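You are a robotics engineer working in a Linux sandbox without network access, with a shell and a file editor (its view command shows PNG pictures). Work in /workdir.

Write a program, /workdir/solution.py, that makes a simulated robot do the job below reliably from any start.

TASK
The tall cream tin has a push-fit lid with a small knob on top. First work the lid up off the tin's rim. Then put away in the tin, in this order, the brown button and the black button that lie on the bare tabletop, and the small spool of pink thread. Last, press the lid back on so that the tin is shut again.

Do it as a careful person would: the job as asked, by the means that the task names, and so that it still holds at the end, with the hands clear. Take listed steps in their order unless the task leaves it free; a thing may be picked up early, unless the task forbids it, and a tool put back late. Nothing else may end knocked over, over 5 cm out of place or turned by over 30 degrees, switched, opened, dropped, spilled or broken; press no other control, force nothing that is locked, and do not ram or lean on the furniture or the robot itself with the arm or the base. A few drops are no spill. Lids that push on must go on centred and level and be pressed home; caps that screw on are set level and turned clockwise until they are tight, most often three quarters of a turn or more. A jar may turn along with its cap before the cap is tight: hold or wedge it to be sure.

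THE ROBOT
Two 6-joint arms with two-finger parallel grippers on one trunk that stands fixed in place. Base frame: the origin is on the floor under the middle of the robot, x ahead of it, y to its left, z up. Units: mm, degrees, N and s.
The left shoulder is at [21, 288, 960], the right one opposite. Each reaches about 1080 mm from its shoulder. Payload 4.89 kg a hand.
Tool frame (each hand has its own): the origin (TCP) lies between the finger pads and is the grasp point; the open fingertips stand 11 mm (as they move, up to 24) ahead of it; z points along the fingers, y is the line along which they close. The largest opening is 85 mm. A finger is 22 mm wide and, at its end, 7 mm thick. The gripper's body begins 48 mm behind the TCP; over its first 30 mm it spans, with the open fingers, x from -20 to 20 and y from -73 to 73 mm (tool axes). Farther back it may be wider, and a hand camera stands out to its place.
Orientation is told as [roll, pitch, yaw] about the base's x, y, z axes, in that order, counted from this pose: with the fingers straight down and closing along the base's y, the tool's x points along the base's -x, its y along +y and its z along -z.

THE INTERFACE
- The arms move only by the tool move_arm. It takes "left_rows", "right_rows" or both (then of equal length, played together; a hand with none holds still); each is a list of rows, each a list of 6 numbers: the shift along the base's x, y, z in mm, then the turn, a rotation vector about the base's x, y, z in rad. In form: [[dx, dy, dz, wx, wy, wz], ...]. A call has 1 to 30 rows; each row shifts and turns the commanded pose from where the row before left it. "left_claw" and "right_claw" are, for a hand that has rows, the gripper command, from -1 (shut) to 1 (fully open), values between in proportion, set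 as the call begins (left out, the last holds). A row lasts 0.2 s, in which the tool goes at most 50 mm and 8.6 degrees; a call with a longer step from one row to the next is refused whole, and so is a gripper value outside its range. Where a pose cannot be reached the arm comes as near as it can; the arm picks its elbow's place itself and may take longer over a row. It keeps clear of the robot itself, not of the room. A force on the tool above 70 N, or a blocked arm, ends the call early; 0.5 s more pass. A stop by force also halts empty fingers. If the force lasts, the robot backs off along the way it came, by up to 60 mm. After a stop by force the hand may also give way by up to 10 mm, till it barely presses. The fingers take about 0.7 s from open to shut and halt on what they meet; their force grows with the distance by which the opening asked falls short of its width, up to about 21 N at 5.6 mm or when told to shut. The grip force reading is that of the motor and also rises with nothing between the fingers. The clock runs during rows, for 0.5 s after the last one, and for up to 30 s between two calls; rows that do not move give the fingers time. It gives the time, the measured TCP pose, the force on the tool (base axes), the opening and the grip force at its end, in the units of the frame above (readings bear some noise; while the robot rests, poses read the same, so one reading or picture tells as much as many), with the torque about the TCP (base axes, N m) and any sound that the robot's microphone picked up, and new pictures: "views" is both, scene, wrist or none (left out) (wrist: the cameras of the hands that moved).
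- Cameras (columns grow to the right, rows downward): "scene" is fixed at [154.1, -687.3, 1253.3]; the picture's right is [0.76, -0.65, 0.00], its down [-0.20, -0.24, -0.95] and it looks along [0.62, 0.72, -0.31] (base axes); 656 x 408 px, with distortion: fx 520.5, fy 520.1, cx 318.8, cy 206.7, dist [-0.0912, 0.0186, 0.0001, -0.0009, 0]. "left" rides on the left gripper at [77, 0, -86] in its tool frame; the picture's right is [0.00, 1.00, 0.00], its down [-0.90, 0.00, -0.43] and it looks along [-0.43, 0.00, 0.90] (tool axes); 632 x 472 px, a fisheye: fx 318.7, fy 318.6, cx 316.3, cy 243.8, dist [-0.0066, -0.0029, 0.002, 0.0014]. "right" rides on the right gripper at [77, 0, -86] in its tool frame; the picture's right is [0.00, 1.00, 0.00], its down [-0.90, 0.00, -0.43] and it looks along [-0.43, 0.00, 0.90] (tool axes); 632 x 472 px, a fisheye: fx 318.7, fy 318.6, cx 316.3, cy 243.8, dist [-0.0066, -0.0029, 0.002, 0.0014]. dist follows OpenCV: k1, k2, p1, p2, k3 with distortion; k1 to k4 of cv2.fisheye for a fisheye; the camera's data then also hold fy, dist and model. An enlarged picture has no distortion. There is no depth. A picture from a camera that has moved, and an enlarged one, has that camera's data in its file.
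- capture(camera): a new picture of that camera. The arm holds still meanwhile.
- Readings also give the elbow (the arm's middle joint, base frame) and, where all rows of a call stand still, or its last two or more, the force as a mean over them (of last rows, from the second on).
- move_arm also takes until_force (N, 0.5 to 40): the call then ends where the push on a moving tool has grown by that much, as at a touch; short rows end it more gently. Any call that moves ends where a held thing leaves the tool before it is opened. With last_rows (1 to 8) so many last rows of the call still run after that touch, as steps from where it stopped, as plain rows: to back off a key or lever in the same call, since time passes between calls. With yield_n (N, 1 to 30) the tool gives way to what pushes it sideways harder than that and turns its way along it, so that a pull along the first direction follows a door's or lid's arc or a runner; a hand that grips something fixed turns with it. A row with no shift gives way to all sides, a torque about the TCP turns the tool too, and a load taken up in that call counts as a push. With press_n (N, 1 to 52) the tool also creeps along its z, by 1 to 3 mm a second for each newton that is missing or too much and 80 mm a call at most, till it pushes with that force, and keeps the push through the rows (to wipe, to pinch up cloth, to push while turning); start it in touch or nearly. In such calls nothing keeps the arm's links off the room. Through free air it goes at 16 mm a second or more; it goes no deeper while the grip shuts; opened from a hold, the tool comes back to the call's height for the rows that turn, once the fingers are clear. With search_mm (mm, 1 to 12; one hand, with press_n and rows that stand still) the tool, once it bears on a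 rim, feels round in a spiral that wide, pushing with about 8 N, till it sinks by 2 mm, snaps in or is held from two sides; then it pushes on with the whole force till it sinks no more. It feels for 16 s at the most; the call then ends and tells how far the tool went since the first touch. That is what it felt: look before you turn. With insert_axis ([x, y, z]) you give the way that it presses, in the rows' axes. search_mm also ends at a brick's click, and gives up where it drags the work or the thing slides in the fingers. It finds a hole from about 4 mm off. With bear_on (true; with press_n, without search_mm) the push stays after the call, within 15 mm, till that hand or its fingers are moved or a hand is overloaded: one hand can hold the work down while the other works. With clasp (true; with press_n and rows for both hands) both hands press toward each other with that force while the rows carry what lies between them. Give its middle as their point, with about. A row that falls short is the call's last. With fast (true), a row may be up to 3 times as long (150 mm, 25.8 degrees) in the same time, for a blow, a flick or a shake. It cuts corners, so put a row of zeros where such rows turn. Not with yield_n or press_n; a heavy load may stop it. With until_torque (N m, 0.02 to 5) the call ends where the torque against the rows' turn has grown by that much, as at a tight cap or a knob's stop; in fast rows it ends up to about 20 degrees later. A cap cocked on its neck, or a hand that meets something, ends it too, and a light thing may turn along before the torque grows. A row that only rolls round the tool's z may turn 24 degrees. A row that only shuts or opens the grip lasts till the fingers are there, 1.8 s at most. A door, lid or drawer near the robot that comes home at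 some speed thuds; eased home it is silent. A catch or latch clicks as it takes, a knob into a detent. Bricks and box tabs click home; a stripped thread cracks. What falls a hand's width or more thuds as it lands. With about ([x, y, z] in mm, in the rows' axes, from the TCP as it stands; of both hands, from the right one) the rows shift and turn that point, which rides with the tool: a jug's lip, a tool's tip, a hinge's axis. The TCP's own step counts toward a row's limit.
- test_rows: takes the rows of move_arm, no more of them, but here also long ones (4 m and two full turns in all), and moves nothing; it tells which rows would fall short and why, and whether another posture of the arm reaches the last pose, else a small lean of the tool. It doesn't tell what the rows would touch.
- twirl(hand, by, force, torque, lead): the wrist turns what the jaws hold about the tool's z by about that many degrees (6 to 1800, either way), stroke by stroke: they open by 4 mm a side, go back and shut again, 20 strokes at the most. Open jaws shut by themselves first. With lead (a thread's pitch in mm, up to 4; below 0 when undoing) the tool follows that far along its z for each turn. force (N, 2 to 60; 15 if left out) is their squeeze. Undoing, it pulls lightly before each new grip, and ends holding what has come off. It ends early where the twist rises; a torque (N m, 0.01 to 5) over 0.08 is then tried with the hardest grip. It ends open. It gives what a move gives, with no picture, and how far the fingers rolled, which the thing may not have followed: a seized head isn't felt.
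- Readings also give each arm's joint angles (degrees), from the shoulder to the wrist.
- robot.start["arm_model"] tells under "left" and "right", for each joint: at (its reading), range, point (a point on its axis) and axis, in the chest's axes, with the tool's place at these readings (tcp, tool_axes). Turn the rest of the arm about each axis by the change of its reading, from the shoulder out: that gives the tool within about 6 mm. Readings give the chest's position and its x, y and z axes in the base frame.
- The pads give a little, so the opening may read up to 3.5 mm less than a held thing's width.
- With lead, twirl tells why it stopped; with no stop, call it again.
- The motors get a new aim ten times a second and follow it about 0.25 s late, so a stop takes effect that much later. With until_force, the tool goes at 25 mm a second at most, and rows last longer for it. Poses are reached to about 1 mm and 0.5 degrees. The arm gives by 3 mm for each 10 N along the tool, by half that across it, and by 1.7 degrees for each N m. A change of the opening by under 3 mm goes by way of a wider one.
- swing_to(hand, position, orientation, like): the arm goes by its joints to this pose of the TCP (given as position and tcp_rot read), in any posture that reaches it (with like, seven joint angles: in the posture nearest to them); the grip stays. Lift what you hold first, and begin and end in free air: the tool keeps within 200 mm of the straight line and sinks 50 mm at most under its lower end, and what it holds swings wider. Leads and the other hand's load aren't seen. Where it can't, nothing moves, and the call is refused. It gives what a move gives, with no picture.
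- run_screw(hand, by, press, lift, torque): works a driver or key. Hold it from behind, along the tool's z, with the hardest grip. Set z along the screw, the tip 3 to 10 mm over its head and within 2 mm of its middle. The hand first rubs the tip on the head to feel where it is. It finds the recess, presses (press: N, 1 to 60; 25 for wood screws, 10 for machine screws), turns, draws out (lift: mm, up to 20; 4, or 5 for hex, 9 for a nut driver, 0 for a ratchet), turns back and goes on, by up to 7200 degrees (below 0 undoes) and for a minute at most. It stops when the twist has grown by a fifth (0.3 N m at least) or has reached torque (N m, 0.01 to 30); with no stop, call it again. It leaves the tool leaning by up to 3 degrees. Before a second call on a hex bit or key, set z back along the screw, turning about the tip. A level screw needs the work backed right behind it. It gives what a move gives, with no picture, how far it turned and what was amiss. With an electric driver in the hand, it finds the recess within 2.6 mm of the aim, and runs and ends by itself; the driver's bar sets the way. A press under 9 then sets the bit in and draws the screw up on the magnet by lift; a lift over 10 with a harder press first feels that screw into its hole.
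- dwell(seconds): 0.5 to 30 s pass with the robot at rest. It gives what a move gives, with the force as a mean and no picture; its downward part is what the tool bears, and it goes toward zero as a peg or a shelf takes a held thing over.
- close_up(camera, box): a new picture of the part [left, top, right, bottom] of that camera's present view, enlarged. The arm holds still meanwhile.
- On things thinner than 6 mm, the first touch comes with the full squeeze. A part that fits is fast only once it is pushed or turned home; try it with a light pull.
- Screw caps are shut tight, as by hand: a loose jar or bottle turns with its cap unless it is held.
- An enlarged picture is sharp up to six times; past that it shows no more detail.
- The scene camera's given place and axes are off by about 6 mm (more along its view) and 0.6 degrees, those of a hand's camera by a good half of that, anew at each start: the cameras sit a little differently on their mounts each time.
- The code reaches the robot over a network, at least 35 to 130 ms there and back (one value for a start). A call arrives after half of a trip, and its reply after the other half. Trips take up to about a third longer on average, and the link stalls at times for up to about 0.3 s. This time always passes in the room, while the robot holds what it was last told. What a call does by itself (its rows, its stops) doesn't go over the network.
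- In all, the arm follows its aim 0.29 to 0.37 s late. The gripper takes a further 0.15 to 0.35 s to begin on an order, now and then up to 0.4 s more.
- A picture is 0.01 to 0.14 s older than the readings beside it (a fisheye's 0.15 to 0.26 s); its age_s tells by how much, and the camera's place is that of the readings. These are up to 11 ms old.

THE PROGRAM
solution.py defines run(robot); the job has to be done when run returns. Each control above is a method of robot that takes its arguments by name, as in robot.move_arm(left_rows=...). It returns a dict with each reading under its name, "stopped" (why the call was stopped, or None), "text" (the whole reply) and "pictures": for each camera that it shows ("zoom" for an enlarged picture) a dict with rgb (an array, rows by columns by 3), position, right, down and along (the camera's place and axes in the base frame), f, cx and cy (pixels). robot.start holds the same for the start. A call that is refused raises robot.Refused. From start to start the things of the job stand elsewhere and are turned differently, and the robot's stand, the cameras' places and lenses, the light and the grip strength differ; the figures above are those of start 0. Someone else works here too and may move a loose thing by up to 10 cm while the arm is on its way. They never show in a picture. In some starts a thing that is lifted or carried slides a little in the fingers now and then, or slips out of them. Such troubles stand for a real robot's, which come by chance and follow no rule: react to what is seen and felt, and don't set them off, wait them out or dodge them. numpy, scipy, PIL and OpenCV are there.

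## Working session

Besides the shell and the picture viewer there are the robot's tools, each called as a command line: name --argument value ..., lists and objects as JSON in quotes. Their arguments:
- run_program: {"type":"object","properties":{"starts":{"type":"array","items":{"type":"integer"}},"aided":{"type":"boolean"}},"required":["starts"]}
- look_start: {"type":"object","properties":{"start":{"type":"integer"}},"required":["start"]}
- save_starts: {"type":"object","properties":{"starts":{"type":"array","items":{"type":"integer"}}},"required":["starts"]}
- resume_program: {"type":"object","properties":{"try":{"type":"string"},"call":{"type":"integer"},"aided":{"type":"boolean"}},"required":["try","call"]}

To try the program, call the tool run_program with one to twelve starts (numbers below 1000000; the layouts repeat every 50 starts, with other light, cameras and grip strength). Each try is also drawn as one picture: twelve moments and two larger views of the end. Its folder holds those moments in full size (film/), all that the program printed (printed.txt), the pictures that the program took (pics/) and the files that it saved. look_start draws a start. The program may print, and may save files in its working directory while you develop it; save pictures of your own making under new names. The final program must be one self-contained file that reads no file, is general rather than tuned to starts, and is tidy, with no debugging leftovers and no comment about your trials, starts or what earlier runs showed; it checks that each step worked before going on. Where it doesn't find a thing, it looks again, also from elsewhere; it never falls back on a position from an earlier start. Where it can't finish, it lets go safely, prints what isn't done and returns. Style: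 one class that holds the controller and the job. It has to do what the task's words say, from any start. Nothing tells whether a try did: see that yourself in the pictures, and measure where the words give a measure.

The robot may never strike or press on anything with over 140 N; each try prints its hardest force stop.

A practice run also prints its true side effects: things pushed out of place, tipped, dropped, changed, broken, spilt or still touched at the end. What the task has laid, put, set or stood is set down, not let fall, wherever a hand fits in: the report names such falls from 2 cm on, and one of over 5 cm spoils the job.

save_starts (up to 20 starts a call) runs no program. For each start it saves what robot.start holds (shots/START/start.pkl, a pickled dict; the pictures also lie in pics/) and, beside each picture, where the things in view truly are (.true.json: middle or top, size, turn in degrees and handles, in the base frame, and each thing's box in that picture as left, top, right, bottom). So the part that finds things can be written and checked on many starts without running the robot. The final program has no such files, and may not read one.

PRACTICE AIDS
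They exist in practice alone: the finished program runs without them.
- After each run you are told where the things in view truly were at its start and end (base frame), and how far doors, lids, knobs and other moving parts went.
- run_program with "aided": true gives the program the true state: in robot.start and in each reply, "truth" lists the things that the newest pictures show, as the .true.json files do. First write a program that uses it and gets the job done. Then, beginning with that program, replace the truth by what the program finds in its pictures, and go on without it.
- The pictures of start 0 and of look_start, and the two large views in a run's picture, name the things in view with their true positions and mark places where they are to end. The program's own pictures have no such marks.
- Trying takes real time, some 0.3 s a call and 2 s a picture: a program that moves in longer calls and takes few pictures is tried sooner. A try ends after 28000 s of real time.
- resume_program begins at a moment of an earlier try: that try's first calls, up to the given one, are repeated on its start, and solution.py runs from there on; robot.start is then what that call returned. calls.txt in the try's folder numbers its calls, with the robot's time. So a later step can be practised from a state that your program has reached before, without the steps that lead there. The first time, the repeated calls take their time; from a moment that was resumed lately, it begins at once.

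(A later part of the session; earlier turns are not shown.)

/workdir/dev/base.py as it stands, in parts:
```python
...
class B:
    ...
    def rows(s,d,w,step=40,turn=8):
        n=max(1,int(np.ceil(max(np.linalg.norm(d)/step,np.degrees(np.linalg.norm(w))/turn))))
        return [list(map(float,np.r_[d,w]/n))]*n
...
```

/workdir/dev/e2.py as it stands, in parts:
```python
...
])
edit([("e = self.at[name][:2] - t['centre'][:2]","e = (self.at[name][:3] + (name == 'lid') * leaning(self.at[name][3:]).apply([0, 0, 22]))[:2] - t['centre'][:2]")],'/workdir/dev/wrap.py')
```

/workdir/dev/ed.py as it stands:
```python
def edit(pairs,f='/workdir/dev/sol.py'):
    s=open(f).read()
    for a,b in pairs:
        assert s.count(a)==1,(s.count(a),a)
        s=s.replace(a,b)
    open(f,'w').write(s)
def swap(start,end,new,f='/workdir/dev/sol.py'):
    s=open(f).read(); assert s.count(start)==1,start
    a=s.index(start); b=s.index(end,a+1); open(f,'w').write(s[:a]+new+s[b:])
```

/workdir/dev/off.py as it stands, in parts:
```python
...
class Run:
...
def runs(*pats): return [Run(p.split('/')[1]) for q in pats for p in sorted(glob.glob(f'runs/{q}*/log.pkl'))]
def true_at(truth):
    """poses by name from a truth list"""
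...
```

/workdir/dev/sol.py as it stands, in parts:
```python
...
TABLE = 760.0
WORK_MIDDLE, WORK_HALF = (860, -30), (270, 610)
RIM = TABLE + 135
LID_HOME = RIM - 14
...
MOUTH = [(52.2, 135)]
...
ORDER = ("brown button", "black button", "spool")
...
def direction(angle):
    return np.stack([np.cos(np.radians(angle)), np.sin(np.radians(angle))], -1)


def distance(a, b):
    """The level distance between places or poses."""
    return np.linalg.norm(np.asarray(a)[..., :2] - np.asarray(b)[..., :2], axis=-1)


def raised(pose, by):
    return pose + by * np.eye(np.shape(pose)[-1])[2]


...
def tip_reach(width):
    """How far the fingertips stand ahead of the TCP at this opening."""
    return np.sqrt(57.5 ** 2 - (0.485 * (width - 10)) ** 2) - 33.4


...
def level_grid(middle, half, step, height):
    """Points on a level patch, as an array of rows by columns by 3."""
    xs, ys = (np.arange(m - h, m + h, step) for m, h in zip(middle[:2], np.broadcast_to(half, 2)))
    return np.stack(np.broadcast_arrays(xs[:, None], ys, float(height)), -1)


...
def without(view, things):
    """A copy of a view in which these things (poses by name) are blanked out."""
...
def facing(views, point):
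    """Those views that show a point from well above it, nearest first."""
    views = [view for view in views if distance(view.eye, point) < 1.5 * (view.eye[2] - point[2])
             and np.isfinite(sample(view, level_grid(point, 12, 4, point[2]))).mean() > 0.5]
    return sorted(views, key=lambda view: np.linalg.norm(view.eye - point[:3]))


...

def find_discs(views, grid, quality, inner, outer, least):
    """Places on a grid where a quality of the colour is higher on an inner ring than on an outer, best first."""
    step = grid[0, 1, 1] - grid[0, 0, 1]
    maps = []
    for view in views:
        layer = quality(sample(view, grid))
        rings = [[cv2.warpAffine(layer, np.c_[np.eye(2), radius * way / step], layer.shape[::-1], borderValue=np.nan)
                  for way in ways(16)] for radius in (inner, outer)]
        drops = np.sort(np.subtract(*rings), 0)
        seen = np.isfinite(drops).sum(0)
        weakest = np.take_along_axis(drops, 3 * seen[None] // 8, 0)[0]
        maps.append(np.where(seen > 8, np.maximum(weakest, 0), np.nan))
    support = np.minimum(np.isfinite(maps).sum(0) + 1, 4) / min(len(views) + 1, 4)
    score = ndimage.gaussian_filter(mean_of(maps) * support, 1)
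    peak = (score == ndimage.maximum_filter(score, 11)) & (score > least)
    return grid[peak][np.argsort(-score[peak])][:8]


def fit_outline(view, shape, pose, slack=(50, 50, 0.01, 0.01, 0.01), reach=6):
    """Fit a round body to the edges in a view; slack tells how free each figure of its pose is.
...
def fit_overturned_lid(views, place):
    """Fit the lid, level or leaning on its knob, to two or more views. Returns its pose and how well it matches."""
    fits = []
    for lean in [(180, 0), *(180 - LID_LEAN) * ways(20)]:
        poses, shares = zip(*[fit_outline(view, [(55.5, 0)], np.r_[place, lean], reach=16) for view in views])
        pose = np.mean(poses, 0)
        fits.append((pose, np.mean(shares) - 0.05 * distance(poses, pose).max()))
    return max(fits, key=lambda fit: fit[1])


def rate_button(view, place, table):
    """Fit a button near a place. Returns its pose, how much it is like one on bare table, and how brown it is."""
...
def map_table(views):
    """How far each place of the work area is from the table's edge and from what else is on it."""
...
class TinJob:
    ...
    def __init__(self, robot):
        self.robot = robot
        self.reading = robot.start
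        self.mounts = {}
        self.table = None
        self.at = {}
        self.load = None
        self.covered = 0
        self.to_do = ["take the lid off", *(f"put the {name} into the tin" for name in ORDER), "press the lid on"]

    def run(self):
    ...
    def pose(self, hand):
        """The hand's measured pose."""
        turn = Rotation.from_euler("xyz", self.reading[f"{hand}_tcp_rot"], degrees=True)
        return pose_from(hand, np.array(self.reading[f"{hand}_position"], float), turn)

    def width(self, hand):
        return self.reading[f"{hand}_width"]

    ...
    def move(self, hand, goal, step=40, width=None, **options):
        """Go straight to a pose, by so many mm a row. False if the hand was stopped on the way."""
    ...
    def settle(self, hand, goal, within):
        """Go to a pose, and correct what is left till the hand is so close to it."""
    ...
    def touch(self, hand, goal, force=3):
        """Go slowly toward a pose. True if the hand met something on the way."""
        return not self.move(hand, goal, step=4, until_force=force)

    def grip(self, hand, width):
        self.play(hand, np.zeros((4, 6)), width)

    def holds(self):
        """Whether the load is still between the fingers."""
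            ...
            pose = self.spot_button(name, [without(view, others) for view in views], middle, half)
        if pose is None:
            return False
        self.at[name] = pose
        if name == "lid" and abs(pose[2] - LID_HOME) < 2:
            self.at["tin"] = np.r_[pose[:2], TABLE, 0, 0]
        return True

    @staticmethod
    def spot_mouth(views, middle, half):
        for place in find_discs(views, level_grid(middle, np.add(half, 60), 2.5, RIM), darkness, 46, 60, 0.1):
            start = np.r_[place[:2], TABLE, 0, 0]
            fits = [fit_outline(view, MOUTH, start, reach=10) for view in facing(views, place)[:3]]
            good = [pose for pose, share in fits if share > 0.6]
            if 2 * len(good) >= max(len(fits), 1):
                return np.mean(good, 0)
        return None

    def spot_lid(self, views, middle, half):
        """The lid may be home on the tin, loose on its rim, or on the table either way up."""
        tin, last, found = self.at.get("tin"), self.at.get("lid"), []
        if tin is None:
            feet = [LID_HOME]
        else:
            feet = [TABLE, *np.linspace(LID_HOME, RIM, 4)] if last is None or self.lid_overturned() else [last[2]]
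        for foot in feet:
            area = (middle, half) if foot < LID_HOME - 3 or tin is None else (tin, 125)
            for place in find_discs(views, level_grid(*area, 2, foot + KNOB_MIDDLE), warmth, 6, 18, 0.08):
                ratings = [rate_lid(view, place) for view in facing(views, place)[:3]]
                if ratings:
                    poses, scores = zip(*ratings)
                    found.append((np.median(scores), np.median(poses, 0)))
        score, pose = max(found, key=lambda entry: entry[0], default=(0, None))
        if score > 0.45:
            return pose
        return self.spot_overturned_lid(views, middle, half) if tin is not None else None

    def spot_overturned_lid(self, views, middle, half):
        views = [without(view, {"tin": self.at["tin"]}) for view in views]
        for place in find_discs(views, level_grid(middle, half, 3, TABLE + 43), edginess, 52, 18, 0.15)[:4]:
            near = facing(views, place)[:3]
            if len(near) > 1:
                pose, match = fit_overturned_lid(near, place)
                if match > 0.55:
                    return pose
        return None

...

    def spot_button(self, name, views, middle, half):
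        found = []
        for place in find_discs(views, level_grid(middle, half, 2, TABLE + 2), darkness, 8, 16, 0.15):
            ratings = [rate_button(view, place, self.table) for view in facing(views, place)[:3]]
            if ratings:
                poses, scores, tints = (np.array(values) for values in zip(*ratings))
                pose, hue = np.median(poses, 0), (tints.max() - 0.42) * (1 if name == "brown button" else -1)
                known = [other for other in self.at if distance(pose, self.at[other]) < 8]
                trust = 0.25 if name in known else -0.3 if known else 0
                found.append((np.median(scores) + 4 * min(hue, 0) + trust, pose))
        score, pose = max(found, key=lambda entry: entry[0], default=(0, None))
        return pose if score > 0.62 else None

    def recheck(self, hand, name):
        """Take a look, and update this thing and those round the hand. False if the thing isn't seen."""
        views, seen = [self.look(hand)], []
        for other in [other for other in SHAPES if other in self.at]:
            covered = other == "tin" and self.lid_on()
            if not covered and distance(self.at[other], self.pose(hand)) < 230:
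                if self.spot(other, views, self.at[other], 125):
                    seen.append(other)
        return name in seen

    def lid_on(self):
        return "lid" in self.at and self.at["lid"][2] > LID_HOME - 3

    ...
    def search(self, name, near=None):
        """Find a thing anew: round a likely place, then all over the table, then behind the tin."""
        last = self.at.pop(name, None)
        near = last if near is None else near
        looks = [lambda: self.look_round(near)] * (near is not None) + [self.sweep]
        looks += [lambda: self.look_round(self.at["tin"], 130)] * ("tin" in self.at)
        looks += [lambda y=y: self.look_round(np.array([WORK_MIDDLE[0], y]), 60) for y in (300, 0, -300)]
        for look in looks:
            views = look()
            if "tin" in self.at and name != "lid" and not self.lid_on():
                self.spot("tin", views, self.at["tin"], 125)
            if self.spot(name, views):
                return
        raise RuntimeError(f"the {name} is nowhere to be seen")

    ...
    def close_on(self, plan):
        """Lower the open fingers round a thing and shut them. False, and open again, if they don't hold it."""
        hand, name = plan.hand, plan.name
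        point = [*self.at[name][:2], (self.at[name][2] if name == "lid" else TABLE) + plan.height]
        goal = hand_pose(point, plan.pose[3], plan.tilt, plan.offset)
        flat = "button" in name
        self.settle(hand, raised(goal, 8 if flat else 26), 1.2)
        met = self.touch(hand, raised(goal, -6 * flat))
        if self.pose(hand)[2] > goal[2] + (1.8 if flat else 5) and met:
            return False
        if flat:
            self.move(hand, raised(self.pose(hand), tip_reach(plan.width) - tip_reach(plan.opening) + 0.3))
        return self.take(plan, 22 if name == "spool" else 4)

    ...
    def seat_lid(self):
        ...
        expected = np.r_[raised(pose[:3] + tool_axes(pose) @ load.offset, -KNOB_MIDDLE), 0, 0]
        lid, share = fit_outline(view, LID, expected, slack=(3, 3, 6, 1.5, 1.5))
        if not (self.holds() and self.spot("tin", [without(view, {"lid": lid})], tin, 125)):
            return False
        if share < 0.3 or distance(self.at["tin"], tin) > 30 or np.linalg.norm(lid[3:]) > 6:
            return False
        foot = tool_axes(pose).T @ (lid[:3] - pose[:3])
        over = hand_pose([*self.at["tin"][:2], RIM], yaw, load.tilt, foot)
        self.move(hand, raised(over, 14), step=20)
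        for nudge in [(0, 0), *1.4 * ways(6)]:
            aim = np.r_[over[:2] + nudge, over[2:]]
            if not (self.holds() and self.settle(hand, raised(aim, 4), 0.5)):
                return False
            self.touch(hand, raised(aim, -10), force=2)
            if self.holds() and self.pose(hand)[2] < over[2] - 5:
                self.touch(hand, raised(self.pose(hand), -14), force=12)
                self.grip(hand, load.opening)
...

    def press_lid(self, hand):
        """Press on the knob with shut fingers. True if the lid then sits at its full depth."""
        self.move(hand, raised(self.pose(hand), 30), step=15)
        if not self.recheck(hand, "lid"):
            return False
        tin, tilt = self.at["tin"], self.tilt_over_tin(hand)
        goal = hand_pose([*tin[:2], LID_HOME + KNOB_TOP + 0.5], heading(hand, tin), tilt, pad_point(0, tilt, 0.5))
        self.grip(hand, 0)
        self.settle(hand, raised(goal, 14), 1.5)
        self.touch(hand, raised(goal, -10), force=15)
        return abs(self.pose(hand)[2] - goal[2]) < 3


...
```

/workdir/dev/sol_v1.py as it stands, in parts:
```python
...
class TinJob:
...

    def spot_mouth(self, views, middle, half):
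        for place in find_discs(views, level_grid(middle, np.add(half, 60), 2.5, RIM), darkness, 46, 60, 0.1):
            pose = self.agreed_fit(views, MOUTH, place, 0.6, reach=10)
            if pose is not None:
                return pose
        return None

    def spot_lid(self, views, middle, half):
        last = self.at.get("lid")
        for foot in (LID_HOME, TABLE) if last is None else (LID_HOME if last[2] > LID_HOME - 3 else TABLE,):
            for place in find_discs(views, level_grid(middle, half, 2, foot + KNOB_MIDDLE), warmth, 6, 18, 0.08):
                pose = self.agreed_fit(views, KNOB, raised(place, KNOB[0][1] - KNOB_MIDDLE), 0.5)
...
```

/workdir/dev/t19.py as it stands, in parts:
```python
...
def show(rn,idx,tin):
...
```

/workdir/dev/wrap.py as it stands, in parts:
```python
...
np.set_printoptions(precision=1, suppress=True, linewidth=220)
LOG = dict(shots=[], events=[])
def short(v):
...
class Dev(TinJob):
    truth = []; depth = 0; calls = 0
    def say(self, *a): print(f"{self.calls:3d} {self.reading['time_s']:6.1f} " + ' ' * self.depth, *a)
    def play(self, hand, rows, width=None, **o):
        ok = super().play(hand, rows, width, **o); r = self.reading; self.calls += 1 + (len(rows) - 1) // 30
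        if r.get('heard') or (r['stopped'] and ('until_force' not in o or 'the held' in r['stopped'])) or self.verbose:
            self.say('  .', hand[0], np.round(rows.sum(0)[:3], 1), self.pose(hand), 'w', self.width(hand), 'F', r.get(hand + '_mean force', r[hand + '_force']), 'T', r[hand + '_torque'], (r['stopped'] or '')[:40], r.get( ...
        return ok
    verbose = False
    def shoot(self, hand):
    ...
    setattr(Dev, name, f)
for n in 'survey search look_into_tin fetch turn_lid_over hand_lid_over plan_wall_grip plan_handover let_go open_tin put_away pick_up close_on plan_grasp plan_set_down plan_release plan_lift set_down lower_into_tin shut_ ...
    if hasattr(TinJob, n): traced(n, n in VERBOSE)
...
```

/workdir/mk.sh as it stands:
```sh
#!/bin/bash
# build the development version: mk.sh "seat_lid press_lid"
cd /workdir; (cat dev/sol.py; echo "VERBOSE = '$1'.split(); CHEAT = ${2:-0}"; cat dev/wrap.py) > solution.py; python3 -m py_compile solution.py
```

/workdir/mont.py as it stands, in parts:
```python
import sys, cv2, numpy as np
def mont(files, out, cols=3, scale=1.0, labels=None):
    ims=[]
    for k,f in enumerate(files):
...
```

resume_program --try "017_start22" --call 181 --aided true

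```text
start 22: the program ran to its end; ended at 412 s after 126 calls; force stops 0; side effects: button tin/cap is still touched; picture: runs/018_start22/film.png
truly, at the start (base frame, mm): button tin middle [909.0, -177.0, 827.0], turned -85.0 degrees; button middle [738.0, 71.0, 762.0], turned -145.0 degrees; button middle [703.0, 298.0, 762.0], turned -146.0 degrees; thread spool middle [864.0, 359.0, 781.0], turned 30.0 degrees
truly, at the end (base frame, mm): button tin middle [908.0, -177.0, 827.0], turned -85.0 degrees; button middle [922.0, -186.0, 766.0], turned -160.0 degrees; button middle [936.0, -203.0, 766.0], turned 173.0 degrees; thread spool middle [890.0, -179.0, 778.0], turned -149.0 degrees; lid middle [911.0, -180.0, 919.0], turned -86.0 degrees; wrapped thread roll middle [1061.0, -160.0, 787.0], turned 90.0 degrees; wrapped thread roll middle [1047.0, -309.0, 791.0], turned 90.0 degrees; strip of clear wrapping film middle [1116.0, -136.0, 767.0], its own corners [[1112.0, -192.0, 766.0], [1139.0, -104.0, 793.0], [1127.0, -83.0, 770.0], [1107.0, -164.0, 784.0]], 76% lying open; zip tape middle [1107.0, -57.0, 764.0], turned to 0.3 degrees (shut 0.0, open 100.0); waxed thread roll middle [1165.0, -154.0, 787.0], turned 90.0 degrees; wrapped thread roll middle [1143.0, -302.0, 789.0], turned 90.0 degrees; double-sided tape roll middle [1078.0, 17.0, 766.0], turned 90.0 degrees; zip tape middle [1170.0, -80.0, 761.0], turned to 0.0 degrees (shut 0.0, open 100.0); zip tape middle [1174.0, -58.0, 763.0], turned to 0.1 degrees (shut 0.0, open 100.0); zip tape middle [1212.0, -109.0, 761.0], turned to -0.1 degrees (shut 0.0, open 100.0); zip tape middle [1194.0, -30.0, 763.0], turned to -0.0 degrees (shut 0.0, open 100.0)
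truly, parts that move: presser lever turns from 0 (shut) to 70 (open) degrees: -0 at the start, -0 to -0 on the way, -0 at the end; thread tension nut turns from -150 (shut) to 150 (open) degrees: 0 at the start, 0 to 0 on the way, 0 at the end; bobbin cover slides from 0 (shut) to 68 (open) mm: 0 at the start, 0 to 0 on the way, 0 at the end; zip tape turns from 0 (shut) to 100 (open) degrees: 0.3 at the start, -0 to 0.3 on the way, 0.3 at the end; zip tape turns from 0 (shut) to 100 (open) degrees: 0.3 at the start, 0.3 to 0.3 on the way, 0.3 at the end; zip tape turns from 0 (shut) to 100 (open) degrees: 0 at the start, 0 to 0 on the way, 0 at the end; zip tape turns from 0 (shut) to 100 (open) degrees: 0.1 at the start, 0.1 to 0.1 on the way, 0.1 at the end; zip tape turns from 0 (shut) to 100 (open) degrees: -0.1 at the start, -0.1 to -0.1 on the way, -0.1 at the end
slips 0 searches 0 seats 0 BIGERR 0 MISS 0 t 412.1 end
```

```bash
cd /workdir; cut -c1-200 runs/018_start22/trace.txt
```

```text
4 [1. 0.] start [4.4 0.3] stop [ 4.3 -0.1  1.7] F [0.8 0.3 2.5] T [0.03, 0.03, 0.0] cp [-11.8  11.8] z 947.5
4 [0.5 0.9] start [1.8 3.3] stop [1.9 3.4 1.6] F [-0.2  0.4  2.1] T [-0.12, -0.05, 0.01] cp [ 24.3 -58.3] z 947.4
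4 [-0.5  0.9] start [-2.1  3. ] stop [-2.1  3.1  1.8] F [-0.3  0.3  2.4] T [-0.05, -0.04, 0.0] cp [ 16.5 -20.7] z 947.6
4 [-1.  0.] start [-3.9  0. ] stop [-3.3 -0.2  1.5] F [ 0.1  0.1 -0.3] T [-0.02, -0.03, 0.03] cp [-88.2  58.8] z 947.3
4 [-0.5 -0.9] start [-2.1 -3.6] stop [-2.4 -3.2  1.8] F [ 0.2 -0.3  2.2] T [0.12, 0.05, -0.01] cp [-22.9  55. ] z 947.5
4 [ 0.5 -0.9] start [ 2.4 -3.5] stop [ 2.2 -3.6  1.4] F [-0.3  0.2  2.3] T [0.09, 0.05, 0.02] cp [-21.4  38.5] z 947.5
[('button tin', [909.0, -178.0, 827.0], 0), ('lid', [912.0, -182.0, 919.0], 0)] [ 911.2 -182.3  950.1   16.     3.1    0.9]
2.8 [1. 0.] start [2.7 0.2] stop [2.5 0.4 1.2] F [0.3 0.3 2.4] T [0.13, 0.09, -0.05] cp [-37.8  54.6] z 946.1
2.8 [0.5 0.9] start [1.2 2.1] stop [1.5 1.9 0.9] F [-0.2 -0.5 -0.6] T [0.01, 0.0, 0.01] cp [  0.  -17.9] z 945.3
2.8 [-0.5  0.9] start [-1.7  2.5] stop [-1.6  2.5  2.5] F [-0.1  0.1  0.4] T [0.03, -0.03, 0.01] cp [81.1 81.1] z 948.1
2.8 [-1.  0.] start [-2.7 -0.3] stop [-2.6 -0.1  2. ] F [-0.3 -0.4  2.1] T [0.13, -0.04, 0.02] cp [18.6 60.5] z 947.7
2.8 [-0.5 -0.9] start [-0.9 -1.7] stop [-0.9 -1.7  1.6] F [-0.3 -0.4  2.2] T [0.09, -0.06, -0.01] cp [27.1 40.7] z 947.3
2.8 [ 0.5 -0.9] start [ 1.7 -2.4] stop [ 1.3 -2.4  2. ] F [ 0.5 -0.3  2.2] T [0.15, 0.04, -0.01] cp [-18.   67.6] z 947.8
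[('button tin', [909.0, -178.0, 827.0], 0), ('lid', [911.0, -181.0, 920.0], 0)] [ 909.8 -180.6  950.5   16.     3.     0.7]
1.8 [1. 0.] start [ 2.  -0.2] stop [ 1.2  0.4 -7.7] 
1.8 [0.5 0.9] start [0.5 1.5] stop [ 0.   0.8 -7.5] 
1.8 [-0.5  0.9] start [-0.5  1.5] stop [-1.5  1.5 -7.5] 
1.8 [-1.  0.] start [-2.  0.] stop [-1.7 -0.1  1.7] F [-0.   0.  -0.6] T [0.0, -0.01, 0.0] cp [-17.2  -0. ] z 946.4
1.8 [-0.5 -0.9] start [-0.9 -2. ] stop [-0.8 -1.6  1.5] F [0.6 0.2 2.5] T [0.15, 0.11, -0.04] cp [-44.5  60.7] z 947.5
1.8 [ 0.5 -0.9] start [ 0.7 -1.8] stop [ 0.7 -1.7  1.5] F [0.4 0.1 2.6] T [0.12, 0.04, 0.0] cp [-15.6  46.7] z 947.5
[('button tin', [908.0, -177.0, 827.0], 0), ('lid', [911.0, -180.0, 919.0], 0)] [ 910.3 -179.7  950.3   16.     3.     0.8]
end
```

```bash
cd /workdir; cat > dev/t22.py <<'E'
import re,sys,glob,numpy as np
for f in sorted(sum([glob.glob(f'runs/{q}*/trace.txt') for q in sys.argv[1:]],[])):
    L=open(f).read().splitlines(); out=[]
    for i,l in enumerate(L):
        if 'close_on [' in l and 'button' in l:
            tilt=re.search(r"'tilt': ([-\d.]+)",l)[1]; rows=[]
            for m in L[i+1:i+14]:
                if ' . ' not in m[:22]: break
                g=re.findall(r'\[([^\]]*)\]',m); p=np.array(g[1].split(),float); w=float(re.search(r' w ([-\d.]+)',m)[1]); fz=float(g[2].split(',')[2])
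                rows.append((p[2],w,fz,'stopped' in m))
                if w<30: break
            k=[j for j,r in enumerate(rows) if r[3]]
            if k: z0=rows[k[0]][0]; out.append(f"t{tilt:>5} z{z0:.1f} "+' '.join(f"{r[0]-z0:+.1f}" for r in rows[k[0]+1:])+f" w{rows[-1][1]} F{rows[-1][2]:.1f}")
    print(f[5:16],' | '.join(out))
E
python3 dev/t22.py 014 017
```

```text
014_start1/ t  0.0 z782.4 +1.2 +1.9 w21.5 F0.7 | t  0.0 z782.2 +2.5 +2.5 w21.7 F0.1 | t  2.0 z782.7 +1.0 +1.8 w21.9 F0.3 | t  0.0 z782.6 +1.1 +1.4 w21.7 F0.9
014_start10 t 12.0 z784.3 +1.3 +3.1 w0.0 F1.8 | t 14.0 z784.6 +1.8 +1.9 w21.5 F0.5 | t  0.0 z782.2 +2.3 +2.3 w21.8 F-0.0
014_start11 t  4.0 z783.0 +2.1 +2.1 w21.8 F-0.0 | t  0.0 z782.4 +2.2 +2.4 w21.8 F0.3
014_start12 t  0.0 z782.4 +2.2 +2.3 w21.7 F0.2 | t  0.0 z782.5 +1.5 +1.7 w21.5 F0.5 | t  0.0 z782.4 +2.1 +2.1 w22.0 F-0.1 | t  0.0 z782.5 +1.9 +2.2 w21.5 F-0.0
014_start13 t  0.0 z782.3 +2.3 +2.4 w21.9 F0.1 | t 14.0 z784.4 +1.0 +1.8 w21.8 F1.4
014_start14 t  0.0 z782.6 +1.8 +1.8 w22.0 F-0.0 | t  0.0 z782.5 +2.3 +2.3 w21.9 F0.1 | t  0.0 z782.5 +1.8 +1.7 w21.7 F0.0
014_start15 t  0.0 z782.5 +1.8 +1.9 w21.9 F0.0 | t  0.0 z782.3 +2.4 +2.5 w21.6 F0.3
014_start2/ t  0.0 z782.5 +1.9 +1.8 w21.9 F0.2 | t  0.0 z782.3 +2.2 +2.3 w21.4 F0.1
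014_start4/ t  0.0 z782.5 +2.0 +2.1 w22.0 F-0.1 | t  0.0 z782.3 +2.2 +2.2 w21.6 F0.2
014_start5/ t  2.0 z782.8 +2.0 +2.0 w21.8 F0.3 | t  0.0 z782.4 +1.9 +2.0 w0.0 F-0.0 | t  0.0 z782.5 +1.9 +2.0 w21.9 F0.1
014_start6/ t 12.0 z784.2 +2.2 +2.2 w21.5 F-0.0 | t  0.0 z782.5 +2.0 +2.0 w21.8 F0.3 | t 24.0 z784.9 +1.7 +1.8 w21.7 F-0.1 | t  0.0 z782.7 +1.9 +2.0 w22.3 F-0.1
014_start9/ t  2.0 z782.9 +1.8 +1.9 w21.8 F0.1 | t  0.0 z782.6 +1.9 +2.0 w21.3 F0.1 | t  0.0 z782.4 +1.9 +1.8 w21.8 F0.0
017_start16 t  0.0 z782.4 +1.5 +1.9 w21.5 F0.6 | t  0.0 z782.5 +2.1 +2.5 w21.5 F0.6 | t  0.0 z782.4 +1.5 +1.6 w22.0 F0.8
017_start17 t  0.0 z782.3 +2.3 +2.3 w21.4 F-0.1 | t  0.0 z782.2 +2.2 +2.2 w22.0 F0.0
017_start18 t  0.0 z782.5 +1.3 +1.8 w21.8 F0.8 | t  0.0 z782.5 +2.0 +2.2 w21.6 F0.1
017_start19 t  0.0 z782.5 +2.3 +2.3 w21.9 F0.0 | t  0.0 z782.5 +1.3 +2.1 w21.7 F0.0 | t  0.0 z782.6 +1.8 +2.0 w21.5 F0.4
017_start20 t  0.0 z782.4 +1.0 +1.8 w21.6 F1.1 | t  0.0 z782.6 +1.9 +2.0 w21.5 F-0.0
017_start21 t  0.0 z782.5 +1.6 +1.8 w21.5 F0.2 | t  0.0 z782.6 +2.0 +2.1 w21.5 F-0.1
017_start22 t  0.0 z782.6 +1.9 +2.2 w21.2 F0.1 | t  0.0 z782.6 +1.9 +2.1 w21.4 F0.3 | t  0.0 z782.5 +1.4 +1.6 w21.9 F0.3
017_start23 t  0.0 z782.5 +2.2 +2.4 w21.4 F0.5 | t  0.0 z782.5 +1.5 +1.7 w21.3 F0.0
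017_start24 t  0.0 z782.3 +2.3 +2.2 w21.4 F0.1 | t  0.0 z782.5 +2.4 +2.6 w21.6 F0.1
017_start25 t  0.0 z782.6 +2.6 +4.8 w0.0 F3.6 | t  0.0 z782.6 +1.7 +1.9 w20.9 F0.3 | t  0.0 z782.5 +0.8 +1.6 w21.8 F1.2 | t  0.0 z782.5 +2.6 +2.7 w21.5 F0.0
017_start26 t  0.0 z782.5 +1.9 +1.9 w21.4 F-0.0 | t  0.0 z782.9 +1.9 +2.2 w21.5 F0.8
017_start27 t  0.0 z782.5 +2.1 +2.2 w22.0 F0.0 | t  0.0 z782.6 +0.8 +1.6 w22.1 F1.0
```

```bash
cd /workdir; cat > dev/e3.py <<'E'
from ed import *
swap("    @staticmethod\n    def spot_mouth","    def spot_lid",'''    def spot_mouth(self, views, middle, half):
        """The open tin. Away from where it was last seen, more of its rim has to show."""
        for place in find_discs(views, level_grid(middle, np.add(half, 60), 2.5, RIM), darkness, 46, 60, 0.1):
            fits = [fit_outline(view, MOUTH, np.r_[place[:2], TABLE, 0, 0], reach=10)
                    for view in facing(views, place)[:3]]
            good = [pose for pose, share in fits if share > (0.55 if distance(pose, self.at["tin"]) < 8 else 0.72)]
            if 2 * len(good) >= max(len(fits), 1):
                return np.mean(good, 0)
        return None

''')
edit([("tip_reach(plan.opening) + 0.3))","tip_reach(plan.opening) - 0.7))"),
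('''        last = self.at.pop(name, None)
        near = last if near is None else near
''','''        last = self.at.get(name) if name == "tin" else self.at.pop(name, None)
        near = last if near is None else near
'''),
('''            if "tin" in self.at and name != "lid" and not self.lid_on():''','''            if name in ORDER and not self.lid_on():'''),
])
swap("        self.move(hand, raised(over, 14), step=20)","    def press_lid",'''        if not (self.move(hand, raised(over, 14), step=20) and self.slide_lid_on(over)):
            return False
        if not (self.touch(hand, raised(over, -24), force=12) and self.holds()):
            return False
        self.grip(hand, load.opening)
        self.load = None
        self.at["lid"] = np.r_[self.at["tin"][:2], LID_HOME, 0, 0]
        return True

    def slide_lid_on(self, over):
        """Lower the lid's skirt over the rim, shifting it toward the side on which it bears till it fits."""
        hand, aim = self.load.hand, over.copy()
        for _ in range(10):
            if not (self.holds() and self.settle(hand, raised(aim, 4), 0.5)):
                return False
            self.touch(hand, raised(aim, -10), force=2)
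            if self.pose(hand)[2] > over[2] - 5:
                self.move(hand, raised(self.pose(hand), -1.5))
                torque = self.reading[f"{hand}_torque"]
                self.touch(hand, raised(aim, -10), force=2)
            if self.pose(hand)[2] <= over[2] - 5:
                return self.holds()
            aim[:2] = self.pose(hand)[:2] + 1.4 * direction(np.degrees(np.arctan2(torque[0], -torque[1])))
            self.move(hand, raised(self.pose(hand), 5))
        return False

''')
E
(cd dev; python3 e3.py); cat dev/t13.py | head -30; cat > dev/t23.py <<'E'
from off import *
from multiprocessing import Pool
def work(name):
    r=Run(name); V=[r.view(i) for i in range(8)]; a0=true_at(r.D['truth']); a0['lid']=np.r_[a0['tin'][:2],LID_HOME,0,0]
    W=[without(v,a0) for v in V]; table=map_table(W); B=[t['centre'] for t in r.D['truth'] if t['name']=='button']
    res=[]; other=0
    for place in find_discs(W, level_grid(WORK_MIDDLE, WORK_HALF, 2, TABLE + 2), darkness, 8, 16, 0.15):
        R=[rate_button(v,place,table) for v in facing(W,place)[:3]]
        if not R: continue
        P,S,T=map(np.array,zip(*R)); k=np.argmin(distance(B,place))
        if distance(B[k],place)<8: res.append((k,round(np.median(S),2),np.round(T,2).tolist()))
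        else: other=max(other,np.median(S))
    return name,sorted(res),round(other,2)
if __name__=='__main__':
    names=[p.split('/')[1] for q in sys.argv[1:] for p in sorted(glob.glob(f'runs/{q}*/log.pkl'))]
    for n,res,o in Pool(2).map(work,names): print(n,' '.join(f"{k}: {s} {t}" for k,s,t in res),'other',o)
E
python3 dev/t23.py 013 014 017
```

```text
from off import *
rows=[]
for r in runs(*sys.argv[1:]):
    sets=[(list(range(8)),WORK_MIDDLE,WORK_HALF,r.D['truth'])]+[([i],r.S[i]['pose'],200,r.S[i]['truth']) for i in range(8,len(r.S)) if not r.S[i]['load'] and len([t for t in r.S[i]['truth'] if t['name']=='button' and t['centre'][2]<764])]
    for I,m,h,T in sets:
        at=true_at(T)
        if len(I)>1: at['lid']=np.r_[at['tin'][:2],LID_HOME,0,0]
        if len(I)==1: at={k:v for k,v in r.S[I[0]]['at'].items() if 'button' not in k}
        W=[without(r.view(i),at) for i in I]; B=[np.array(t['centre']) for t in T if t['name']=='button' and t['centre'][2]<764]
        if len(I)>1: table=map_table(W)
        P=find_discs(W,level_grid(m,h,2,TABLE+2),darkness,8,16,.15); got=set()
        for p,s in zip(P,find_discs.s):
            N=facing(W,p)[:3]
            if not N: continue
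            F=[rate_button(v,p,table) for v in N]; q=np.median([f[0] for f in F],0); k=int(np.argmin([distance(b,q) for b in B])); ok=distance(B[k],q)<7
            if ok: got.add(k)
            rows.append((ok,r.name,I[-1],q[:2],round(float(s),2),round(float(np.median([f[1] for f in F])),2),np.array([f[2] for f in F]),round(float(distance(B[k],q)),1)))
        for k,b in enumerate(B):
            if k not in got and facing(W,b) and (len(I)>1 or distance(b,m)<150): print('nocand',r.name,I[-1],b)
print('true'); 
for r in sorted([r for r in rows if r[0]],key=lambda r:r[5])[:10]: print(*r[1:])
print('false')
for r in sorted([r for r in rows if not r[0]],key=lambda r:-r[5])[:10]: print(*r[1:])
print('tints',np.sort([r[6].max() for r in rows if r[0]])[::3])
for r in rows:
    if r[0] and .1<r[6].max()<.5: print(*r[1:])
013_start0 0: 0.88 [0.7799999713897705, 0.5899999737739563, 0.6000000238418579] 1: 1.0 [0.05999999865889549, 0.07000000029802322, 0.03999999910593033] other 0.18
013_start3 0: 0.94 [0.7300000190734863, 0.6700000166893005, 0.5400000214576721] 1: 0.87 [0.07000000029802322, 0.07000000029802322, 0.09000000357627869] other 0.28
013_start7 0: 1.0 [0.8299999833106995, 0.7799999713897705, 0.7200000286102295] 1: 1.0 [0.009999999776482582, 0.029999999329447746, 0.11999999731779099] other 0.31
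013_start8 0: 1.0 [0.7099999785423279, 0.7099999785423279, 0.5] 1: 1.0 [0.03999999910593033, 0.09000000357627869, 0.10999999940395355] other 0.17
014_start1 0: 0.97 [0.8199999928474426, 0.7799999713897705, 0.7200000286102295] 1: 1.0 [0.2199999988079071, 0.3199999928474426, 0.3199999928474426] other 0.14
014_start10 0: 1.0 [0.5699999928474426, 0.5699999928474426, 0.7300000190734863] 1: 1.0 [-0.0, -0.009999999776482582, -0.009999999776482582] other 0.37
014_start11 0: 1.0 [0.5199999809265137, 0.550000011920929, 0.5199999809265137] 1: 0.99 [-0.1899999976158142, -0.20000000298023224, -0.10000000149011612] other 0.25
014_start12 0: 1.0 [0.5400000214576721, 0.49000000953674316, 0.46000000834465027] 1: 0.97 [-0.12999999523162842, -0.12999999523162842, -0.12999999523162842] other 0.18
014_start13 0: 0.99 [0.6800000071525574, 0.6399999856948853, 0.6899999976158142] 1: 1.0 [0.019999999552965164, 0.019999999552965164, -0.019999999552965164] other 0.11
014_start14 0: 1.0 [0.6299999952316284, 0.6700000166893005, 0.5899999737739563] 1: 0.96 [0.029999999329447746, 0.05000000074505806, 0.03999999910593033] other 0.58
014_start15 0: 0.97 [0.7099999785423279, 0.75, 0.6100000143051147] 1: 1.0 [0.1599999964237213, 0.07999999821186066, 0.07000000029802322] other 0.17
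014_start2 0: 0.94 [0.49000000953674316, 0.5299999713897705, 0.41999998688697815] 1: 1.0 [0.029999999329447746, 0.029999999329447746, 0.05999999865889549] other 0.24
014_start4 0: 0.94 [0.7099999785423279, 0.7099999785423279, 0.6499999761581421] 1: 0.88 [-0.03999999910593033, -0.019999999552965164, -0.05000000074505806] other 0.3
014_start5 0: 0.99 [0.699999988079071, 0.7300000190734863, 0.6800000071525574] 1: 0.96 [-0.029999999329447746, -0.009999999776482582, -0.03999999910593033] other 0.3
014_start6 0: 0.99 [0.5299999713897705, 0.41999998688697815, 0.41999998688697815] 1: 0.99 [-0.009999999776482582, -0.009999999776482582, 0.0] other 0.18
014_start9 0: 1.0 [0.6200000047683716, 0.6299999952316284, 0.5799999833106995] 1: 1.0 [0.019999999552965164, 0.019999999552965164, 0.10000000149011612] other 0.15
017_start16 0: 1.0 [0.699999988079071, 0.5600000023841858, 0.6700000166893005] 1: 0.99 [0.019999999552965164, 0.019999999552965164, 0.05000000074505806] other 0.26
017_start17 0: 0.94 [0.75, 0.6700000166893005, 0.6200000047683716] 1: 1.0 [0.1599999964237213, 0.11999999731779099, 0.14000000059604645] other 0.27
017_start18 0: 0.92 [0.6000000238418579, 0.6399999856948853, 0.5600000023841858] 1: 1.0 [-0.11999999731779099, -0.09000000357627869, -0.07000000029802322] other 0.13
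017_start19 0: 0.92 [0.6800000071525574, 0.7400000095367432, 0.7099999785423279] 1: 0.88 [-0.019999999552965164, -0.05000000074505806, -0.03999999910593033] other 0.11
017_start20 0: 1.0 [0.7799999713897705, 0.7699999809265137, 0.7099999785423279] 1: 1.0 [0.2199999988079071, 0.18000000715255737, 0.18000000715255737] other 0.29
017_start21 0: 1.0 [0.699999988079071, 0.6899999976158142, 0.5799999833106995] 1: 1.0 [-0.03999999910593033, -0.03999999910593033, -0.029999999329447746] other 0.29
017_start22 0: 1.0 [0.7099999785423279, 0.7200000286102295, 0.5699999928474426] 1: 1.0 [0.05999999865889549, -0.019999999552965164, -0.029999999329447746] other 0.13
017_start23 0: 0.96 [0.7099999785423279, 0.5099999904632568, 0.5600000023841858] 1: 0.93 [-0.019999999552965164, -0.0, -0.07000000029802322] other 0.3
017_start24 0: 0.68 [0.5299999713897705, 0.550000011920929, 0.3700000047683716] 1: 1.0 [-0.05999999865889549, -0.07000000029802322, -0.029999999329447746] other 0.27
017_start25 0: 1.0 [0.7300000190734863, 0.7599999904632568, 0.7400000095367432] 1: 0.99 [0.07000000029802322, 0.07999999821186066, 0.10999999940395355] other 0.27
017_start26 0: 1.0 [0.8899999856948853, 0.8700000047683716, 0.8299999833106995] 1: 0.99 [0.10000000149011612, 0.10999999940395355, 0.029999999329447746] other 0.09
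017_start27 0: 1.0 [0.6700000166893005, 0.4000000059604645, 0.5600000023841858] 1: 0.99 [-0.029999999329447746, -0.05999999865889549, -0.05000000074505806] other 0.18
```

```bash
cd /workdir; cat > dev/e4.py <<'E'
from ed import *
swap("    def spot_button","    def recheck",'''    def spot_button(self, name, views, middle, half):
        """Where both buttons show, the tint half way between theirs is kept to tell brown from black."""
        rated, found = [], []
        for place in find_discs(views, level_grid(middle, half, 2, TABLE + 2), darkness, 8, 16, 0.15):
            ratings = [rate_button(view, place, self.table) for view in facing(views, place)[:3]]
            if ratings:
                poses, scores, tints = zip(*ratings)
                rated.append((np.median(poses, 0), np.median(scores), max(tints)))
        tints = [tint for _, score, tint in rated if score > 0.62]
        if len(views) > 2 and len(tints) == 2 and np.ptp(tints) > 0.3:
            self.brown_from = np.mean(tints)
        for pose, score, tint in rated:
            hue = (tint - self.brown_from) * (1 if name == "brown button" else -1)
            known = [other for other in self.at if distance(pose, self.at[other]) < 8]
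            found.append((score + 4 * min(hue, 0) + (0.25 if name in known else -0.3 if known else 0), pose))
        return best_of(found, 0.62)

''')
edit([("        self.covered = 0\n","        self.covered = 0\n        self.brown_from = 0.4\n"),
('''        score, pose = max(found, key=lambda entry: entry[0], default=(0, None))
        if score > 0.45:
            return pose
        return self.spot_overturned_lid(views, middle, half) if tin is not None else None
''','''        pose = best_of(found, 0.45)
        return self.spot_overturned_lid(views, middle, half) if pose is None and tin is not None else pose
'''),
('''def find_discs(''','''def best_of(found, least):
    """The best of some (score, pose) pairs, if its score is high enough."""
    score, pose = max(found, key=lambda entry: entry[0], default=(0, None))
    return pose if score > least else None


def find_discs('''),
('''        fits.append((pose, np.mean(shares) - 0.05 * distance(poses, pose).max()))
    return max(fits, key=lambda fit: fit[1])''','''        fits.append((np.mean(shares) - 0.05 * distance(poses, pose).max(), pose))
    return max(fits, key=lambda fit: fit[0])'''),
("Returns its pose and how well it matches.\"\"\"\n    fits = []\n    for lean","Returns how well it matches, and its pose.\"\"\"\n    fits = []\n    for lean"),
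("pose, match = fit_overturned_lid(near, place)","match, pose = fit_overturned_lid(near, place)"),
])
edit([("        ok = super().play(hand, rows, width, **o);","""        if FAULT and self.load and self.load.hand == hand and width is None and len(rows) > 1 and rows.any() and self.faults < 4:
            self.rng = self.rng or np.random.default_rng(int(abs(self.robot.start['left_position'][0] * 10) + FAULT * 1000))
            if self.rng.random() < FAULT * (1.5 if self.load.name == 'lid' else 1) * (1 if self.pose(hand)[2] + max(rows[:, 2].sum(), 0) > 880 else .3):
                k = self.rng.integers(1, len(rows)); self.faults += 1
                if super().play(hand, rows[:k], None, **o):
                    self.say('INJECT the held', self.load.name, self.pose(hand))
                    super().play(hand, np.zeros((2, 6)), self.width(hand) + 14); super().play(hand, np.zeros((3, 6)), 0); self.calls += 3
                return False
        ok = super().play(hand, rows, width, **o);"""),
("    truth = []; depth","    faults = 0; rng = None; truth = []; depth"),
("LOG = dict(","FAULT, CHEAT = CHEAT, 0\nLOG = dict("),
("press_lid'.split()","press_lid slide_lid_on'.split()"),
],'/workdir/dev/wrap.py')
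E
(cd dev; python3 e4.py); ./mk.sh "seat_lid slide_lid_on press_lid turn_lid_over hand_lid_over" 0.2; cat > dev/g.sh <<'E'
#!/bin/bash
grep -H "BIGERR\|MISS\|-> False\| search\|the held\|turn_lid\|Stopped\|Error\|let_go" runs/$1*/trace.txt | grep -v "tin MISS" | sed 's/^runs.[0-9]*_start//; s/.trace.txt//; s/  */ /g' | cut -c1-${2:-150}
E
chmod +x dev/g.sh
```

```text
(no output)
```

run_program --starts '[28,29,50,52,54,56]' --aided true

```text
start 28: the program ran to its end; ended at 366 s after 246 calls; force stops 0; side effects: none; picture: runs/019_start28/film.png
truly, at the start (base frame, mm): button tin middle [821.0, -4.0, 827.0], turned -2.0 degrees; button middle [829.0, 213.0, 762.0], turned -44.0 degrees; button middle [684.0, -106.0, 762.0], turned -27.0 degrees; thread spool middle [780.0, 123.0, 781.0], turned -59.0 degrees; lid middle [821.0, -4.0, 903.0], turned -2.0 degrees
truly, at the end (base frame, mm): button tin middle [820.0, -6.0, 827.0], turned -2.0 degrees
truly, parts that move: presser lever turns from 0 (shut) to 70 (open) degrees: -0 at the start, -0 to -0 on the way, -0 at the end; thread tension nut turns from -150 (shut) to 150 (open) degrees: 0 at the start, 0 to 0 on the way, 0 at the end; bobbin cover slides from 0 (shut) to 68 (open) mm: 0 at the start, 0 to 0 on the way, 0 at the end; zip tape turns from 0 (shut) to 100 (open) degrees: 0.3 at the start, 0.3 to 0.3 on the way, 0.3 at the end; zip tape turns from 0 (shut) to 100 (open) degrees: 0.3 at the start, 0.3 to 0.3 on the way, 0.3 at the end; zip tape turns from 0 (shut) to 100 (open) degrees: 0 at the start, 0 to 0 on the way, 0 at the end; zip tape turns from 0 (shut) to 100 (open) degrees: 0.1 at the start, 0.1 to 0.1 on the way, 0.1 at the end;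 zip tape turns from 0 (shut) to 100 (open) degrees: 0.2 at the start, 0.2 to 0.2 on the way, 0.2 at the end
slips 4 searches 3 seats 1 BIGERR 0 MISS 8 t 366.0 Done: both buttons and the spool are in the tin, and its lid is pressed home.

start 29: the program ran to its end; ended at 328 s after 213 calls; force stops 0; side effects: none; picture: runs/019_start29/film.png
truly, at the start (base frame, mm): button tin middle [894.0, -322.0, 827.0], turned -132.0 degrees; button middle [937.0, -178.0, 762.0], turned -60.0 degrees; button middle [764.0, 90.0, 762.0], turned -54.0 degrees; thread spool middle [794.0, 260.0, 781.0], turned 128.0 degrees; lid middle [894.0, -322.0, 903.0], turned -132.0 degrees
truly, at the end (base frame, mm): button tin middle [894.0, -322.0, 827.0], turned -132.0 degrees; thread spool middle [883.0, -294.0, 778.0], turned -68.0 degrees
truly, parts that move: presser lever turns from 0 (shut) to 70 (open) degrees: -0 at the start, -0 to -0 on the way, -0 at the end; thread tension nut turns from -150 (shut) to 150 (open) degrees: 0 at the start, 0 to 0 on the way, 0 at the end; zip tape turns from 0 (shut) to 100 (open) degrees: 0.3 at the start, -0 to 0.3 on the way, -0 at the end; bobbin cover slides from 0 (shut) to 68 (open) mm: 0 at the start, 0 to 0 on the way, 0 at the end; zip tape turns from 0 (shut) to 100 (open) degrees: 0.3 at the start, 0.3 to 0.3 on the way, 0.3 at the end; zip tape turns from 0 (shut) to 100 (open) degrees: 0 at the start, 0 to 0 on the way, 0 at the end; needle bar slides from 0 (shut) to 23 (open) mm: 0 at the start, 0 to 0 on the way, 0 at the end; presser bar slides from 0 (shut) to 12 (open) mm: -0 at the start, -0 to -0 on the way, -0 at the end
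slips 3 searches 2 seats 1 BIGERR 0 MISS 3 t 327.5 Done: both buttons and the spool are in the tin, and its lid is pressed home.

start 50: the program ran to its end; ended at 187 s after 127 calls; force stops 0; side effects: none; picture: runs/019_start50/film.png
truly, at the start (base frame, mm): button tin middle [739.0, -301.0, 827.0], turned 22.0 degrees; button middle [700.0, 200.0, 762.0], turned -73.0 degrees; button middle [868.0, 132.0, 762.0], turned -104.0 degrees; thread spool middle [863.0, 277.0, 781.0], turned -152.0 degrees; lid middle [739.0, -301.0, 903.0], turned 22.0 degrees
truly, at the end (base frame, mm): button tin middle [740.0, -301.0, 827.0], turned 22.0 degrees; button middle [738.0, -302.0, 766.0], turned -110.0 degrees; button middle [868.0, 132.0, 762.0], turned -104.0 degrees; thread spool middle [863.0, 277.0, 781.0], turned -152.0 degrees
truly, parts that move: presser lever turns from 0 (shut) to 70 (open) degrees: -0 at the start, -0 to -0 on the way, -0 at the end; zip tape turns from 0 (shut) to 100 (open) degrees: 0.3 at the start, 0.3 to 0.3 on the way, 0.3 at the end; thread tension nut turns from -150 (shut) to 150 (open) degrees: 0 at the start, 0 to 0 on the way, 0 at the end; bobbin cover slides from 0 (shut) to 68 (open) mm: 0 at the start, 0 to 0 on the way, 0 at the end; needle bar slides from 0 (shut) to 23 (open) mm: 0 at the start, 0 to 0 on the way, 0 at the end; presser bar slides from 0 (shut) to 12 (open) mm: -0 at the start, -0 to -0 on the way, -0 at the end; sprung presser shoe slides from 0 (shut) to 6 (open) mm: -0 at the start, -0 to -0 on the way, -0 at the end; roller foot turns from 0 (shut) to 360 (open) degrees: 0 at the start, 0 to 0 on the way, 0 at the end
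slips 2 searches 4 seats 0 BIGERR 0 MISS 3 t 186.6 125  183.8  let_go

start 52: the program ran to its end; ended at 277 s after 202 calls; force stops 0; side effects: none; picture: runs/019_start52/film.png
truly, at the start (base frame, mm): button tin middle [774.0, -290.0, 827.0], turned -151.0 degrees; button middle [784.0, -165.0, 762.0], turned -83.0 degrees; button middle [866.0, -87.0, 762.0], turned 100.0 degrees; thread spool middle [834.0, 32.0, 781.0], turned -146.0 degrees; lid middle [774.0, -290.0, 903.0], turned -151.0 degrees
truly, at the end (base frame, mm): button tin middle [773.0, -290.0, 827.0], turned -153.0 degrees; button middle [803.0, -229.0, 762.0], turned -110.0 degrees; button middle [866.0, -87.0, 762.0], turned 100.0 degrees; thread spool middle [834.0, 32.0, 781.0], turned -146.0 degrees
truly, parts that move: presser lever turns from 0 (shut) to 70 (open) degrees: -0 at the start, -0 to -0 on the way, -0 at the end; thread tension nut turns from -150 (shut) to 150 (open) degrees: 0 at the start, 0 to 0 on the way, 0 at the end; zip tape turns from 0 (shut) to 100 (open) degrees: 0.3 at the start, 0.1 to 0.3 on the way, 0.1 at the end; bobbin cover slides from 0 (shut) to 68 (open) mm: 0 at the start, 0 to 0 on the way, 0 at the end; needle bar slides from 0 (shut) to 23 (open) mm: 0 at the start, 0 to 0 on the way, 0 at the end; presser bar slides from 0 (shut) to 12 (open) mm: -0 at the start, -0 to -0 on the way, -0 at the end; sprung presser shoe slides from 0 (shut) to 6 (open) mm: -0 at the start, -0 to -0 on the way, -0 at the end; roller foot turns from 0 (shut) to 360 (open) degrees: 0 at the start, 0 to 0 on the way, 0 at the end
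slips 2 searches 2 seats 0 BIGERR 0 MISS 10 t 277.4 200  271.5  let_go

start 54: the program ran to its end; ended at 340 s after 229 calls; force stops 0; side effects: none; picture: runs/019_start54/film.png
truly, at the start (base frame, mm): button tin middle [870.0, -31.0, 827.0], turned 141.0 degrees; button middle [685.0, 140.0, 762.0], turned 49.0 degrees; button middle [652.0, 146.0, 762.0], turned 128.0 degrees; thread spool middle [746.0, 303.0, 781.0], turned 78.0 degrees
truly, at the end (base frame, mm): button tin middle [869.0, -29.0, 827.0], turned 141.0 degrees; button middle [882.0, -38.0, 766.0], turned 41.0 degrees; button middle [895.0, -52.0, 768.0], turned -55.0 degrees; thread spool middle [853.0, -12.0, 778.0], turned 48.0 degrees
truly, parts that move: lower zip pull turns from 0 (shut) to 165 (open) degrees: -0 at the start, -0 to -0 on the way, -0 at the end; zip tape turns from 0 (shut) to 100 (open) degrees: 0.3 at the start, 0.3 to 0.3 on the way, 0.3 at the end; lower zip slider slides from 0 (shut) to 413 (open) mm: 0 at the start, 0 to 0 on the way, 0 at the end; zip tape turns from 0 (shut) to 100 (open) degrees: 0.2 at the start, 0.2 to 0.2 on the way, 0.2 at the end; presser lever turns from 0 (shut) to 70 (open) degrees: -0 at the start, -0 to -0 on the way, -0 at the end; bobbin cover slides from 0 (shut) to 68 (open) mm: 0 at the start, 0 to 0 on the way, 0 at the end; needle bar slides from 0 (shut) to 23 (open) mm: 0 at the start, 0 to 0 on the way, 0 at the end; presser bar slides from 0 (shut) to 12 (open) mm: -0 at the start, -0 to -0 on the way, -0 at the end
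slips 5 searches 3 seats 1 BIGERR 1 MISS 1 t 340.1 Done: both buttons and the spool are in the tin, and its lid is pressed home.

start 56: the program ran to its end; ended at 69 s after 46 calls; force stops 0; side effects: none; picture: runs/019_start56/film.png
truly, at the start (base frame, mm): button tin middle [980.0, -43.0, 827.0], turned -156.0 degrees; button middle [962.0, 115.0, 762.0], turned 57.0 degrees; button middle [876.0, 87.0, 762.0], turned -71.0 degrees; thread spool middle [789.0, 297.0, 781.0], turned -71.0 degrees
truly, at the end (base frame, mm): button tin middle [981.0, -42.0, 827.0], turned -156.0 degrees; button middle [962.0, 115.0, 762.0], turned 57.0 degrees; button middle [876.0, 87.0, 762.0], turned -71.0 degrees; thread spool middle [789.0, 297.0, 781.0], turned -71.0 degrees
truly, parts that move: presser lever turns from 0 (shut) to 70 (open) degrees: -0 at the start, -0 to -0 on the way, -0 at the end; thread tension nut turns from -150 (shut) to 150 (open) degrees: 0 at the start, 0 to 0 on the way, 0 at the end; zip tape turns from 0 (shut) to 100 (open) degrees: 0.3 at the start, 0.3 to 0.3 on the way, 0.3 at the end; zip tape turns from 0 (shut) to 100 (open) degrees: 0.2 at the start, 0.2 to 0.2 on the way, 0.2 at the end; zip tape turns from 0 (shut) to 100 (open) degrees: 0 at the start, 0 to 0 on the way, 0 at the end; zip tape turns from 0 (shut) to 100 (open) degrees: 0.1 at the start, 0.1 to 0.1 on the way, 0.1 at the end; zip tape turns from 0 (shut) to 100 (open) degrees: -0.1 at the start, -0.1 to -0.1 on the way, -0.1 at the end; zip tape turns from 0 (shut) to 100 (open) degrees: -0 at the start, -0 to -0 on the way, -0 at the end
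slips 3 searches 1 seats 0 BIGERR 0 MISS 0 t 69.1  44   64.1  let_go
```

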